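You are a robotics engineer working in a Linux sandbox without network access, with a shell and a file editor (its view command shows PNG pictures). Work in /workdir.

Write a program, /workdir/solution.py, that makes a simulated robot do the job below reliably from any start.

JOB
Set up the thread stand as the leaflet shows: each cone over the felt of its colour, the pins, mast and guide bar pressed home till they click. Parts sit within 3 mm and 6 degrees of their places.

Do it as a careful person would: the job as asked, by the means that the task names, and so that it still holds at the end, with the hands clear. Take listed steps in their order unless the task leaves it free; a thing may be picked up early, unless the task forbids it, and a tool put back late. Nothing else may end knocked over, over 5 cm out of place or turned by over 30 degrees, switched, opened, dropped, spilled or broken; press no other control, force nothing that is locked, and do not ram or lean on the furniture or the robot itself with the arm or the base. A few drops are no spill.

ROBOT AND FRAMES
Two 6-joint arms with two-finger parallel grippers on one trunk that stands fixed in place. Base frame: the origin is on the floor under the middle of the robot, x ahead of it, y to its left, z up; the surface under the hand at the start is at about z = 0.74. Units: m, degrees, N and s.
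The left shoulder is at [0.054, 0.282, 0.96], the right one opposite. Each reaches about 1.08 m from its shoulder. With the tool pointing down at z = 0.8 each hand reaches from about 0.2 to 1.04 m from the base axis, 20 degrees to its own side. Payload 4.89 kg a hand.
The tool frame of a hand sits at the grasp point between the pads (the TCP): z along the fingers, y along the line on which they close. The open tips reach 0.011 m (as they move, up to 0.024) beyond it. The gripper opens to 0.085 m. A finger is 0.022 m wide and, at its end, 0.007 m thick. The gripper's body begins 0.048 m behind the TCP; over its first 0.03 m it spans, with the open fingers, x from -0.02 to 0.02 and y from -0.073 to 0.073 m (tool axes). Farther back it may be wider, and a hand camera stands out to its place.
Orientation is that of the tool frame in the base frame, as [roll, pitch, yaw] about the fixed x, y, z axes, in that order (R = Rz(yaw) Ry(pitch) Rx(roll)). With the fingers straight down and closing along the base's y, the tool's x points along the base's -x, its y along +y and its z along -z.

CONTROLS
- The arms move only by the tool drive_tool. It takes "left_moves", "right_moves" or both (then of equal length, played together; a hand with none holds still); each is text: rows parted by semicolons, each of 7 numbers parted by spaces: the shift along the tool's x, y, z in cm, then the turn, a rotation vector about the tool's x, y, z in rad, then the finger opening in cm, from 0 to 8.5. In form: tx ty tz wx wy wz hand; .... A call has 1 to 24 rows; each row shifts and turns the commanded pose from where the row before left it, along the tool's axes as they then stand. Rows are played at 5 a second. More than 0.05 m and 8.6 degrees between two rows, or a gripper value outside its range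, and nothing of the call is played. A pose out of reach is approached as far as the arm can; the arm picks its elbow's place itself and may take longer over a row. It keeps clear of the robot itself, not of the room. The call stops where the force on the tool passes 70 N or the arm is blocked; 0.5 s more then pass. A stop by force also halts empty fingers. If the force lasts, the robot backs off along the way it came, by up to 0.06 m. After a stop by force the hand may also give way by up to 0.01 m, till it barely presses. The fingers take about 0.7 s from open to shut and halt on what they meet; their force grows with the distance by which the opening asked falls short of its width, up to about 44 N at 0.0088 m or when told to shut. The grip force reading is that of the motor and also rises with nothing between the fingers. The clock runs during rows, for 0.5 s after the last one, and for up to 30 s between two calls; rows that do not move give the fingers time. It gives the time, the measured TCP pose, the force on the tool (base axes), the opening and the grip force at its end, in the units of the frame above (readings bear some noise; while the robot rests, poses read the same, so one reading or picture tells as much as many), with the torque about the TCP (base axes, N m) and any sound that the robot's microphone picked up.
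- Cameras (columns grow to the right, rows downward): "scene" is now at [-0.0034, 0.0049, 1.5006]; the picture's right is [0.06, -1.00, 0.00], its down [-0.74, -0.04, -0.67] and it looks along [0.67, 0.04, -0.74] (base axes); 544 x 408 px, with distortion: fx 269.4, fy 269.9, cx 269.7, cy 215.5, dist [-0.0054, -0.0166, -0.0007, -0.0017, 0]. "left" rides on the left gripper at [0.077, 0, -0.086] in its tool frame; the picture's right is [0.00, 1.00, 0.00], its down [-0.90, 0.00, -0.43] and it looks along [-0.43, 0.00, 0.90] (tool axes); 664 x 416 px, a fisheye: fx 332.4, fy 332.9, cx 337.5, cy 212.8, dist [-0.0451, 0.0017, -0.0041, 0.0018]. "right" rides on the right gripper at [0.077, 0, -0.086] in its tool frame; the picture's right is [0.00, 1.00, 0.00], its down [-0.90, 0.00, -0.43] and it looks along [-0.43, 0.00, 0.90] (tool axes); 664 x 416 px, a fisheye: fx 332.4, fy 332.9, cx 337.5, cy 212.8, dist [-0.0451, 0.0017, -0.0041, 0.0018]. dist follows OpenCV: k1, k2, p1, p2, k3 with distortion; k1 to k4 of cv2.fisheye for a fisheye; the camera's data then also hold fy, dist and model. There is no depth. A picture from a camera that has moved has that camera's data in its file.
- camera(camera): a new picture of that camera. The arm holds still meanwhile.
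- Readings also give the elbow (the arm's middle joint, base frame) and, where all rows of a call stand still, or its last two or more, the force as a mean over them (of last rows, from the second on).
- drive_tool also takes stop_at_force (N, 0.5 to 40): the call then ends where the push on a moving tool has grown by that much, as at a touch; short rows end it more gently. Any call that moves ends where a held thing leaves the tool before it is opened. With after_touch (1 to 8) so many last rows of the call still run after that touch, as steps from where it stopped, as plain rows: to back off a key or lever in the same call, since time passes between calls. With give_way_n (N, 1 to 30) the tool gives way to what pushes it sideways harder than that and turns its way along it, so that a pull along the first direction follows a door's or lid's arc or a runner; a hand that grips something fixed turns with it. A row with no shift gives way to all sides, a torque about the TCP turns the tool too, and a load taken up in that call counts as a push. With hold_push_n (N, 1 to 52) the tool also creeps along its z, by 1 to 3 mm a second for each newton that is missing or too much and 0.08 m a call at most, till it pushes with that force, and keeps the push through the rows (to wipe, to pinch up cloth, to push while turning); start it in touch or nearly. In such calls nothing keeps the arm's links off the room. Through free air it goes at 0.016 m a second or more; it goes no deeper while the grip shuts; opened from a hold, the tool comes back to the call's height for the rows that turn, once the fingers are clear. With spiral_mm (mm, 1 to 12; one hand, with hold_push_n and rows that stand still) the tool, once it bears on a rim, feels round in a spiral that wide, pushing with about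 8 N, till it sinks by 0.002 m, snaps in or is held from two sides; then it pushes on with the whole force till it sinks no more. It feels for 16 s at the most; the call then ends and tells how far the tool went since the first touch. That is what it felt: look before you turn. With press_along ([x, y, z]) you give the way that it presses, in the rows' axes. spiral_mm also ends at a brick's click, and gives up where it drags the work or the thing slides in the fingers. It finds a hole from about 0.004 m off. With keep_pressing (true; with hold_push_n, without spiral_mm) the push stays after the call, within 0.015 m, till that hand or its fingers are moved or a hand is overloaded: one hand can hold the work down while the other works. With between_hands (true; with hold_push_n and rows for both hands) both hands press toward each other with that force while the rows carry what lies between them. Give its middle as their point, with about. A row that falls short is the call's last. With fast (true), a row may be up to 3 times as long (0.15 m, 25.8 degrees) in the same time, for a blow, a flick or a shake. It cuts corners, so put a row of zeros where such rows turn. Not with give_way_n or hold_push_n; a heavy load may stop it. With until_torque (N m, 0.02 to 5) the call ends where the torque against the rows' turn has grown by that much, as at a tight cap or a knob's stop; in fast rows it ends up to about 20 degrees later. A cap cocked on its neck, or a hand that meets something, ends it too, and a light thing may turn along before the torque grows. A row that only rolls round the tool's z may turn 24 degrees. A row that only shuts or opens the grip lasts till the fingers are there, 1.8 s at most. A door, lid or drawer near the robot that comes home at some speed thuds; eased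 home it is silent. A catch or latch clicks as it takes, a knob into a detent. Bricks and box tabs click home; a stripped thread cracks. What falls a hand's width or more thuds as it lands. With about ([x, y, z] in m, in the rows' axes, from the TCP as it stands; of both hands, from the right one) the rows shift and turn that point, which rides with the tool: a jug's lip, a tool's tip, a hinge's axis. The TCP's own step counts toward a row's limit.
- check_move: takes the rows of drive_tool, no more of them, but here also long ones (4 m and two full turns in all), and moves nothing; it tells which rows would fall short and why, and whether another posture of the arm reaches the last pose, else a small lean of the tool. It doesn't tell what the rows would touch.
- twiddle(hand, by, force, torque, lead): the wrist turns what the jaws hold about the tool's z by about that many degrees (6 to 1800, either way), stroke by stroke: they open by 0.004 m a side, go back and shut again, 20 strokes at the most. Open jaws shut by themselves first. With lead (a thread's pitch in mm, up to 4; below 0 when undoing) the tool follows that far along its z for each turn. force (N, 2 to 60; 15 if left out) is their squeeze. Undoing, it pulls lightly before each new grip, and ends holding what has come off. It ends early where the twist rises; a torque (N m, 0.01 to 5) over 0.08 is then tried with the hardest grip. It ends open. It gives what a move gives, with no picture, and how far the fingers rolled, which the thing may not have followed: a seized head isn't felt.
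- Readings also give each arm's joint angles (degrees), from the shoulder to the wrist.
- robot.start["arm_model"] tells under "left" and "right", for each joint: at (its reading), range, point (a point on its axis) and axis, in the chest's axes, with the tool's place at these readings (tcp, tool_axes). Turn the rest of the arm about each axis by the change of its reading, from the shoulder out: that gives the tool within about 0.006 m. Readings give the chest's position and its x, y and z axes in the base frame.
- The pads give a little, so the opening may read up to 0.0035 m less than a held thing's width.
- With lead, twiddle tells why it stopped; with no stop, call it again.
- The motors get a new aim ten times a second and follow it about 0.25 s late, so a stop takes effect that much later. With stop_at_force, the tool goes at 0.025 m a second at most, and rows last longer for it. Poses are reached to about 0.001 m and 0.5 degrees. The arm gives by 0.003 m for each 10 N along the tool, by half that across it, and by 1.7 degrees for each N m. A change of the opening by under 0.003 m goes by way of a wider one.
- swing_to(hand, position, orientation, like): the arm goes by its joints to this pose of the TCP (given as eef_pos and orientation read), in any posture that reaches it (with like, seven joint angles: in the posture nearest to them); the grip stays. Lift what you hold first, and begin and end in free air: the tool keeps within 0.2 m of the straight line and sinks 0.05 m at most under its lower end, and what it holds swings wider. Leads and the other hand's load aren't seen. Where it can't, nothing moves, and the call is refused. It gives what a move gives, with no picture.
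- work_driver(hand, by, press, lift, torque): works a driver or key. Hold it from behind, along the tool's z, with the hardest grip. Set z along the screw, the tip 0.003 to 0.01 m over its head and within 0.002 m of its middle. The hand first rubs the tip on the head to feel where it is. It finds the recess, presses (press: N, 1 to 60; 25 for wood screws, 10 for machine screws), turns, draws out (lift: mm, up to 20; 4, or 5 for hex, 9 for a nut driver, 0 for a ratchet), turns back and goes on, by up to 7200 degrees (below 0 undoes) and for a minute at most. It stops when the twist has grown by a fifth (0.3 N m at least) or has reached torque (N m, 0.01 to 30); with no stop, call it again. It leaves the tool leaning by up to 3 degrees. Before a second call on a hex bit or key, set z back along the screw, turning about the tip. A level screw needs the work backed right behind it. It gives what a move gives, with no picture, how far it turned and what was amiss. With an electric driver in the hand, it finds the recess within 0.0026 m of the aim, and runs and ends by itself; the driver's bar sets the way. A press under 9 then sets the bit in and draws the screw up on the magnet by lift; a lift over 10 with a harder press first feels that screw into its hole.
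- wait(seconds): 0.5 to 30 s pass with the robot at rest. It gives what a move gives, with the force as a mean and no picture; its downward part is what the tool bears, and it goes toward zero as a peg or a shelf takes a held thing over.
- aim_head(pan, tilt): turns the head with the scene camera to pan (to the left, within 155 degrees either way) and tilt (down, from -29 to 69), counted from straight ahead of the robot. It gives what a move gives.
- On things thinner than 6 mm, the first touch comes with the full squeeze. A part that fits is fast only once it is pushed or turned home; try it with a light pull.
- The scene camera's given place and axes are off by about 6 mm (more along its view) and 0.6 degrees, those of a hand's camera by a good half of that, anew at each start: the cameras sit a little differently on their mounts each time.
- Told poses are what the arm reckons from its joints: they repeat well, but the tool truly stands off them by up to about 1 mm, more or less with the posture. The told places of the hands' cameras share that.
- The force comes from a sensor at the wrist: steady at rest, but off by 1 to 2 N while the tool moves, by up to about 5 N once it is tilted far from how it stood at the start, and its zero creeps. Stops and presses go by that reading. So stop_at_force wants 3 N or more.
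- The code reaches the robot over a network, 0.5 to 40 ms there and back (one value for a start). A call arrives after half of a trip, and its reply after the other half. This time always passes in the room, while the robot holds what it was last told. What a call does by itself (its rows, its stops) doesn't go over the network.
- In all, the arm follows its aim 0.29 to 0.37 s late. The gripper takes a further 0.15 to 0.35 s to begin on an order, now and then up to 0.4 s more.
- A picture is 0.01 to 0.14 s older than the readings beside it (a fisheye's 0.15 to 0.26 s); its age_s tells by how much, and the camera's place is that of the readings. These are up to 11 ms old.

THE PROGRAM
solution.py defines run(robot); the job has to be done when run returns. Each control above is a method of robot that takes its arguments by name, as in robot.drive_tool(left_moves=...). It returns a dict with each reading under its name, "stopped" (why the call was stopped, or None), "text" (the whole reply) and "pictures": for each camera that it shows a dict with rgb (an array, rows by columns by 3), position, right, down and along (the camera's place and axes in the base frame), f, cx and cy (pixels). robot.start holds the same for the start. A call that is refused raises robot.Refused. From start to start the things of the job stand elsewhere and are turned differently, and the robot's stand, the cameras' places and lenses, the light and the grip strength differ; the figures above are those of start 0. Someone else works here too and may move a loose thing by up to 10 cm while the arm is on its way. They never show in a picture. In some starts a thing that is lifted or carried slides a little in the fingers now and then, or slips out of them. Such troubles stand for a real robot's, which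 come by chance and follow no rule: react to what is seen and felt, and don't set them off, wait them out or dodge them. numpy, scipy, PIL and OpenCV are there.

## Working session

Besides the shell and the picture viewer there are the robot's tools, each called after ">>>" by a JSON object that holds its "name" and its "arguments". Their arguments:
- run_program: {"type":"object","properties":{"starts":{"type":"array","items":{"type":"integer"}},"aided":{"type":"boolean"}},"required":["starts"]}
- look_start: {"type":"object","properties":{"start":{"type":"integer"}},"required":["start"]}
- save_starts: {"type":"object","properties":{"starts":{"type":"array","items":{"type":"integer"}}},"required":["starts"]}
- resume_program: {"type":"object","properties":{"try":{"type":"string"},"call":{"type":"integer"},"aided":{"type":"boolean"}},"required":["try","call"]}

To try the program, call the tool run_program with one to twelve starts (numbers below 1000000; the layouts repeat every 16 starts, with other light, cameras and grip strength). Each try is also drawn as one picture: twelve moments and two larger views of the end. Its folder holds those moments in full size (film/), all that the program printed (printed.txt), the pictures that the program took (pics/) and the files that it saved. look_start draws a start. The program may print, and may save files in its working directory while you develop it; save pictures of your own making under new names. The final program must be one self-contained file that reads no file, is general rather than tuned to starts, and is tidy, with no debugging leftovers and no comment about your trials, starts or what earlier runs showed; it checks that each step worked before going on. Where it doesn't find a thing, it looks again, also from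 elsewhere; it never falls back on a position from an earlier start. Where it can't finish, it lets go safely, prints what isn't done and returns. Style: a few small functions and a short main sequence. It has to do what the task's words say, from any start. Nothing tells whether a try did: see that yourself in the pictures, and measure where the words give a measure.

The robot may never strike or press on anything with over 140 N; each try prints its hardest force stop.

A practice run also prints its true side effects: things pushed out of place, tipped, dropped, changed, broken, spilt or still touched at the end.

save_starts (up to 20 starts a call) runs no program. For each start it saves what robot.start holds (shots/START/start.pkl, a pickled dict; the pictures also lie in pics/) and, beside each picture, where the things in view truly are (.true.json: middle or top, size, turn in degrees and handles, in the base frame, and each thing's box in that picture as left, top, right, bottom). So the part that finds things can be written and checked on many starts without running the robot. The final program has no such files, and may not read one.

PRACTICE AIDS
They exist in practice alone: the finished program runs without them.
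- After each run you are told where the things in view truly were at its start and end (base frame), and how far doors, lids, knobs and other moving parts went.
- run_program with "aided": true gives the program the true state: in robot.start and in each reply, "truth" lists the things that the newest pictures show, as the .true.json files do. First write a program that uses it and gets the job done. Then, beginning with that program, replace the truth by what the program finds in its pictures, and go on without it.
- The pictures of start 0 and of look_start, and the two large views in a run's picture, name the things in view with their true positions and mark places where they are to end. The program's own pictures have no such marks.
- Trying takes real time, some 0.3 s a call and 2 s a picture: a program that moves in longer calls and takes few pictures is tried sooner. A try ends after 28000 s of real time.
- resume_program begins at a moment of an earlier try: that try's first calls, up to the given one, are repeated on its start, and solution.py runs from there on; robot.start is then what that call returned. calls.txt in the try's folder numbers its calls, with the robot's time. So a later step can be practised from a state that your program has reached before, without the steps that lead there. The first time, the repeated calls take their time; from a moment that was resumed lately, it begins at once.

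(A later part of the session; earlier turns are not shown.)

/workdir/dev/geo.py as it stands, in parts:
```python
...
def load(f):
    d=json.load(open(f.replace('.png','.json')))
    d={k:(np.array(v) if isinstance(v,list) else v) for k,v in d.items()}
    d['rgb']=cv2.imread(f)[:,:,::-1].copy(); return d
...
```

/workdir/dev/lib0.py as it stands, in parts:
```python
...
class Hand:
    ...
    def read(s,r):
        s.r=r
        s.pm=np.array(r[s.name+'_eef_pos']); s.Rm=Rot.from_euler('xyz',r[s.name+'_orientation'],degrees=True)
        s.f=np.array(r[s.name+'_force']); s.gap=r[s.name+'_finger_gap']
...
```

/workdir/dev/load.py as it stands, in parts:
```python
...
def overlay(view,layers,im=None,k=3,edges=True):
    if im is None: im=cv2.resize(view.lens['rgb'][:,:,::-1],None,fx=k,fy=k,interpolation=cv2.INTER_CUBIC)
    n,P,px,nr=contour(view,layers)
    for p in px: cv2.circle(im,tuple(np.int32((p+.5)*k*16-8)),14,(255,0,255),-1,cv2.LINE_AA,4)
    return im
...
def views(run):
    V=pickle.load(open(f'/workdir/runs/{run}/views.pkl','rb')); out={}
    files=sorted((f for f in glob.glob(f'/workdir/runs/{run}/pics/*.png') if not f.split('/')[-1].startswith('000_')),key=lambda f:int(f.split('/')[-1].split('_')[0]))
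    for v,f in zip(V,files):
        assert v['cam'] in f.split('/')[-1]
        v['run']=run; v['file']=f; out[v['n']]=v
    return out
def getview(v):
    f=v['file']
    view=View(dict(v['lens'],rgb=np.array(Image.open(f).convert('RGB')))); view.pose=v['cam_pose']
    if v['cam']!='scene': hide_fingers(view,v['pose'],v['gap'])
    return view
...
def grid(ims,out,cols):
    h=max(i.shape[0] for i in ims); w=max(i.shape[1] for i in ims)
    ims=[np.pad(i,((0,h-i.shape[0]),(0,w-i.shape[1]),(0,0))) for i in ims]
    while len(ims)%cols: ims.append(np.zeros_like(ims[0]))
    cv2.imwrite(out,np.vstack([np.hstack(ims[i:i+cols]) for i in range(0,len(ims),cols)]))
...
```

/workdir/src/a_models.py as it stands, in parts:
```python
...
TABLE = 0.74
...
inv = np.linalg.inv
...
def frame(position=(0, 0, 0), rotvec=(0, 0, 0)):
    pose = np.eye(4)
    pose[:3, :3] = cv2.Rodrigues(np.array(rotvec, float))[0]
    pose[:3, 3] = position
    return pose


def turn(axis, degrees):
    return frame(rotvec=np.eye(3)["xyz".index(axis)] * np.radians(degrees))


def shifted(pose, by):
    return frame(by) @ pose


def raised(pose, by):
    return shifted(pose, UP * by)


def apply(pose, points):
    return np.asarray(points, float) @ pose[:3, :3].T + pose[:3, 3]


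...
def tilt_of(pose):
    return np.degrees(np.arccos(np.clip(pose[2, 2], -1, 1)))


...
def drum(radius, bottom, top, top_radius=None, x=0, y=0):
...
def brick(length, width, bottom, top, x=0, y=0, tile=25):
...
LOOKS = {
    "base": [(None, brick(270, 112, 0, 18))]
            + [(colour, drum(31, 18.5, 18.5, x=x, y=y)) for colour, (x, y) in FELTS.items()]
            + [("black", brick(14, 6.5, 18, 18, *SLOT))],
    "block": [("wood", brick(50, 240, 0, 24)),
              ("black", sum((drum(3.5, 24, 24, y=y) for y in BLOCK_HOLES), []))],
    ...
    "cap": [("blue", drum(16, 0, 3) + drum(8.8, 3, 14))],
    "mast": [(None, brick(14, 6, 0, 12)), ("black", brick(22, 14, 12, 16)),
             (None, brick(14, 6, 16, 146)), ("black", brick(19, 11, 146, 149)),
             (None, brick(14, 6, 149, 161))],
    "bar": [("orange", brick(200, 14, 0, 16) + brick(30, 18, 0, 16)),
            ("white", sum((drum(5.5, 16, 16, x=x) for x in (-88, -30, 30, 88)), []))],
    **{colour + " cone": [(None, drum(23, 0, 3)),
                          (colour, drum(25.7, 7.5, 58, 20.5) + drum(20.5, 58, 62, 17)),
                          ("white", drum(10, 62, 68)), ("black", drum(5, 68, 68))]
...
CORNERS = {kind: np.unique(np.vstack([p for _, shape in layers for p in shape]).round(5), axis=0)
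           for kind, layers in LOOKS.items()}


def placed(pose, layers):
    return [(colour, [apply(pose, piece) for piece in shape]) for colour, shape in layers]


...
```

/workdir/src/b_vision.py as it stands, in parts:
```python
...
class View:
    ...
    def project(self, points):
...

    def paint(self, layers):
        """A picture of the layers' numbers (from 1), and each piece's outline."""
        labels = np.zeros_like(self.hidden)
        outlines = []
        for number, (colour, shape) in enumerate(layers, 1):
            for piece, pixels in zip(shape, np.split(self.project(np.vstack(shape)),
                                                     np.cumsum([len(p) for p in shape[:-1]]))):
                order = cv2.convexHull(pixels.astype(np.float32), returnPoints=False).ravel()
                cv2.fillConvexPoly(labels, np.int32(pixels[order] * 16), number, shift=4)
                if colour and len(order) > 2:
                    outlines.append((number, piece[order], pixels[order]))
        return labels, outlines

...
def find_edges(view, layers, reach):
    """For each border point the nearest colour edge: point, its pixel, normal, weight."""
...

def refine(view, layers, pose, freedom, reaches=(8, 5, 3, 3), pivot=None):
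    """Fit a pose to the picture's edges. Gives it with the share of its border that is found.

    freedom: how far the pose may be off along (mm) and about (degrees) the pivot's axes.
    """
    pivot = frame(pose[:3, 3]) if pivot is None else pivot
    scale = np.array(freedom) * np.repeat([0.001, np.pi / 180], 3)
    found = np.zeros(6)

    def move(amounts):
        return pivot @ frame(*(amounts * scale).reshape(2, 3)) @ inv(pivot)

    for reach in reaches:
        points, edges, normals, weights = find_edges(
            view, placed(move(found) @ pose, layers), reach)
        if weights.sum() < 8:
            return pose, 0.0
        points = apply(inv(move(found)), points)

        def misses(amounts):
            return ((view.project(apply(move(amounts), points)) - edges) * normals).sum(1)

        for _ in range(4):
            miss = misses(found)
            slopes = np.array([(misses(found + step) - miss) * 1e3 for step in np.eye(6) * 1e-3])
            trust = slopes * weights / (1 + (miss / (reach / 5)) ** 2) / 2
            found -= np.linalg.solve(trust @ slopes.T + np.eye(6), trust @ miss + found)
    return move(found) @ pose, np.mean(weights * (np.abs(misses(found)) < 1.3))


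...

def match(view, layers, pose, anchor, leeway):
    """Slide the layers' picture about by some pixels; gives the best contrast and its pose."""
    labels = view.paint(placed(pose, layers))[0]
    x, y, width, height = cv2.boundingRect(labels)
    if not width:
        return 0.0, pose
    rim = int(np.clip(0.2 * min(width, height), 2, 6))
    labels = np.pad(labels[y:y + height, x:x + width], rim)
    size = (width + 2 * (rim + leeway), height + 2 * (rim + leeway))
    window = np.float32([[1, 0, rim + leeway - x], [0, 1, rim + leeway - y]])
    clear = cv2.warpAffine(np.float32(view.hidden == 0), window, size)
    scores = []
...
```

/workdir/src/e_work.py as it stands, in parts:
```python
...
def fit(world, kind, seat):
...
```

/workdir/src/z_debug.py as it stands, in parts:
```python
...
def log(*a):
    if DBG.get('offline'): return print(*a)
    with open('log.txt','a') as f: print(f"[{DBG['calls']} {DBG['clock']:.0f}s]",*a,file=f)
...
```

```bash
cd /workdir && cp -r src src_v1 && python3 - <<'EOF'
import re
p='src/a_models.py'; s=open(p).read()
s=s.replace('''    "mast": [(None, brick(14, 6, 0, 12)), ("black", brick(22, 14, 12, 16)),
             (None, brick(14, 6, 16, 146)), ("black", brick(19, 11, 146, 149)),
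             (None, brick(14, 6, 149, 161))],''','''    "mast": [(None, brick(14, 6, 0, 12)), ("black", brick(22, 14, 12, 16)),
             (None, brick(16, 8, 16, 146)), ("black", brick(19, 11, 146, 149)),
             (None, brick(14, 6, 149, 161))],''')
s=s.replace('''    **{colour + " cone": [(None, drum(23, 0, 3)),
                          (colour, drum(25.7, 7.5, 58, 20.5) + drum(20.5, 58, 62, 17)),''','''    **{colour + " cone": [("white", drum(24, 0, 4)),
                          (colour, drum(24, 4, 7.5, 25.7) + drum(25.7, 7.5, 58, 20.5)
                           + drum(20.5, 58, 62, 17)),''')
s=s.replace('''def placed(pose, layers):''','''MIDDLES = {kind: (points.min(0) + points.max(0)) / 2 for kind, points in CORNERS.items()}


def placed(pose, layers):''').replace('''LOOKS.items()}


MIDDLES''','''LOOKS.items()}
MIDDLES''')
open(p,'w').write(s)

p='src/b_vision.py'; s=open(p).read()
s=s.replace('''    def paint(self, layers):''','''    def facing(self, pose, layers):
        """The layers put at a pose, in the order in which they cover each other from here."""
        eye = apply(inv(pose), self.pose[:3, 3])[2]
        over = [layer for layer in layers if layer[1][0][0, 2] > eye]
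        under = [layer for layer in layers if layer[1][0][0, 2] <= eye]
        return placed(pose, over[::-1] + under)

    def paint(self, layers):''')
a=s.index('def refine('); b=s.index('def match(')
s=s[:a]+'''def edge_misses(view, pose, points, edges, normals):
    """How far (pixels) the points, moved by a pose, lie from their edges."""
    return ((view.project(apply(pose, points)) - edges) * normals).sum(1)


def refine(views, layers, pose, freedom, reaches=(8, 5, 3, 3), pivot=None):
    """Fit a pose to the pictures' edges. Gives it with the share of its border that is found.

    freedom: how far the pose may be off along (mm) and about (degrees) the pivot's axes.
    """
    pivot = frame(pose[:3, 3]) if pivot is None else pivot
    scale = np.array(freedom) * np.repeat([0.001, np.pi / 180], 3)
    found = np.zeros(6)

    def move(amounts):
        return pivot @ frame(*(amounts * scale).reshape(2, 3)) @ inv(pivot)

    for reach in reaches:
        sights = [find_edges(view, view.facing(move(found) @ pose, layers), reach) for view in views]
        weights, back = np.concatenate([sight[3] for sight in sights]), inv(move(found))
        if weights.sum() < 8:
            return pose, 0.0

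        def misses(amounts):
            return np.concatenate([edge_misses(view, move(amounts) @ back, *sight[:3])
                                   for view, sight in zip(views, sights)])

        for _ in range(4):
            miss = misses(found)
            slopes = np.array([(misses(found + step) - miss) * 1e3 for step in np.eye(6) * 1e-3])
            trust = slopes * weights / (1 + (miss / (reach / 5)) ** 2) / 2
            found -= np.linalg.solve(trust @ slopes.T + np.eye(6), trust @ miss + found)
    return move(found) @ pose, np.mean(weights * (np.abs(misses(found)) < 1.3))


def best_fit(views, layers, poses, *details):
    """Refine each of the poses, the likeliest first, till one fits well; gives the best."""
    best = None, -1.0
    for pose in poses:
        best = max(best, refine(views, layers, pose, *details), key=lambda fit: fit[1])
        if best[1] > 0.8:
            break
    return best


'''+s[b:]
s=s.replace('''    labels = view.paint(placed(pose, layers))[0]
    x, y, width''','''    layers = view.facing(pose, layers)
    labels = view.paint(layers)[0]
    x, y, width''')
s+='''

def triangulate(views, points):
    """Where the rays from the cameras through the points meet."""
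    eyes = [view.pose[:3, 3] for view in views]
    rays = [(point - eye) / np.linalg.norm(point - eye) for point, eye in zip(points, eyes)]
    across = [np.eye(3) - np.outer(ray, ray) for ray in rays]
    return np.linalg.solve(sum(across), sum(matrix @ eye for matrix, eye in zip(across, eyes)))


def recognise(views, layers, rests, anchor, point):
    """How a thing lies near a point, from pictures taken from two sides: (pose, share, contrast)."""
    guesses = []
    for rest in rests:
        pose = shifted(rest, (point - apply(rest, anchor)) * [1, 1, 0])
        scores, poses = zip(*(match(view, layers, pose, anchor, 50) for view in views))
        middle = triangulate(views, [apply(seen, anchor) for seen in poses])
        guesses.append((sum(scores), shifted(pose, middle - apply(pose, anchor))))
    fits = []
    for _, pose in sorted(guesses, key=lambda guess: -guess[0])[:6]:
        pose, share = refine(views, layers, pose, (5, 5, 5, 6, 6, 8), (12, 8, 5, 3, 3),
                             frame(apply(pose, anchor)))
        fits.append((pose, share, np.mean([match(view, layers, pose, anchor, 1)[0] for view in views])))
        log("   guess", round(_, 2), f"tilt {tilt_of(pose):.0f}", apply(pose, anchor).round(4), pose[:3, 2].round(2), np.round(fits[-1][1:], 2))  #D
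    return max(fits, key=lambda fit: fit[1] + fit[2])
'''
open(p,'w').write(s)
EOF
cat > dev/t.py <<'EOF'
exec(open('/workdir/dev/load.py').read())
TILTS={"pin":(94,),"mast":(90,),"holder":(0,112,180),"cone":(0,94,180),"cap":(0,123,180),"bar":(0,90,180)}
def resting(kind):
    out=[]
    long=np.ptp(CORNERS[kind],axis=0).max()>0.1
    for tilt in TILTS[kind.split()[-1]]:
        for yaw in range(0,360 if tilt%180 else 180 if long else 1,6 if long else 20):
            pose=turn('z',yaw)@turn('x',tilt)
            out.append(raised(pose,TABLE-apply(pose,CORNERS[kind])[:,2].min()))
    return out
if __name__=='__main__':
  ims=[]
  for run,ns,kind,pt in [('007_start0',(146,149),'holder',(0.832,0.391,0.755)),('007_start6',(166,169),'yellow cone',(0.742,-0.048,0.761))]:
    V=views(run); vs=[getview(V[n]) for n in ns]
    t=time.time(); pose,share,con=recognise(vs,LOOKS[kind],resting(kind),MIDDLES[kind],np.array(pt)+[0.01,-0.01,0]); print(kind,tilt_of(pose),apply(pose,MIDDLES[kind]),pt,share,con,time.time()-t)
    for v in vs:
        im=overlay(v,v.facing(pose,LOOKS[kind])); c=np.int32(v.project(pt)*3); ims.append(im[max(c[1]-200,0):c[1]+200,max(c[0]-200,0):c[0]+200])
  grid(ims,'/workdir/o.png',4)
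EOF
python3 dev/t.py
```

```text
   guess 1.03 tilt 111 [0.8334 0.3906 0.7554] [ 0.06 -0.93 -0.36] [0.8  0.53]
   guess 0.98 tilt 4 [0.8359 0.3973 0.7652] [ 0.06 -0.04  1.  ] [0.33 0.5 ]
   guess 0.98 tilt 168 [0.8341 0.394  0.7304] [-0.04 -0.21 -0.98] [0.32 0.51]
   guess 0.95 tilt 111 [0.8334 0.3906 0.7554] [ 0.06 -0.93 -0.36] [0.79 0.53]
   guess 0.92 tilt 114 [0.8423 0.4002 0.7463] [ 0.87  0.3  -0.4 ] [0.37 0.46]
   guess 0.92 tilt 115 [0.8421 0.4001 0.747 ] [ 0.87  0.25 -0.43] [0.36 0.47]
holder 111.01899627942673 [0.8334 0.3906 0.7554] (0.832, 0.391, 0.755) 0.7980382522647476 0.5256521421405131 0.6419410705566406
   guess 1.68 tilt 93 [ 0.7411 -0.0485  0.7609] [-0.86 -0.51 -0.06] [0.97 0.84]
   guess 1.12 tilt 81 [ 0.7452 -0.0463  0.7594] [0.85 0.5  0.15] [0.35 0.66]
   guess 1.1 tilt 93 [ 0.7411 -0.0485  0.761 ] [-0.86 -0.51 -0.06] [0.96 0.84]
   guess 1.06 tilt 93 [ 0.7411 -0.0485  0.7609] [-0.86 -0.51 -0.06] [0.97 0.84]
   guess 1.04 tilt 84 [ 0.7444 -0.046   0.7621] [0.73 0.67 0.11] [0.37 0.65]
   guess 1.03 tilt 83 [ 0.7445 -0.0469  0.7613] [0.94 0.32 0.11] [0.37 0.66]
yellow cone 93.40123636556758 [ 0.7411 -0.0485  0.7609] (0.742, -0.048, 0.761) 0.9736757093200518 0.8408799423042463 1.1909444332122803
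```

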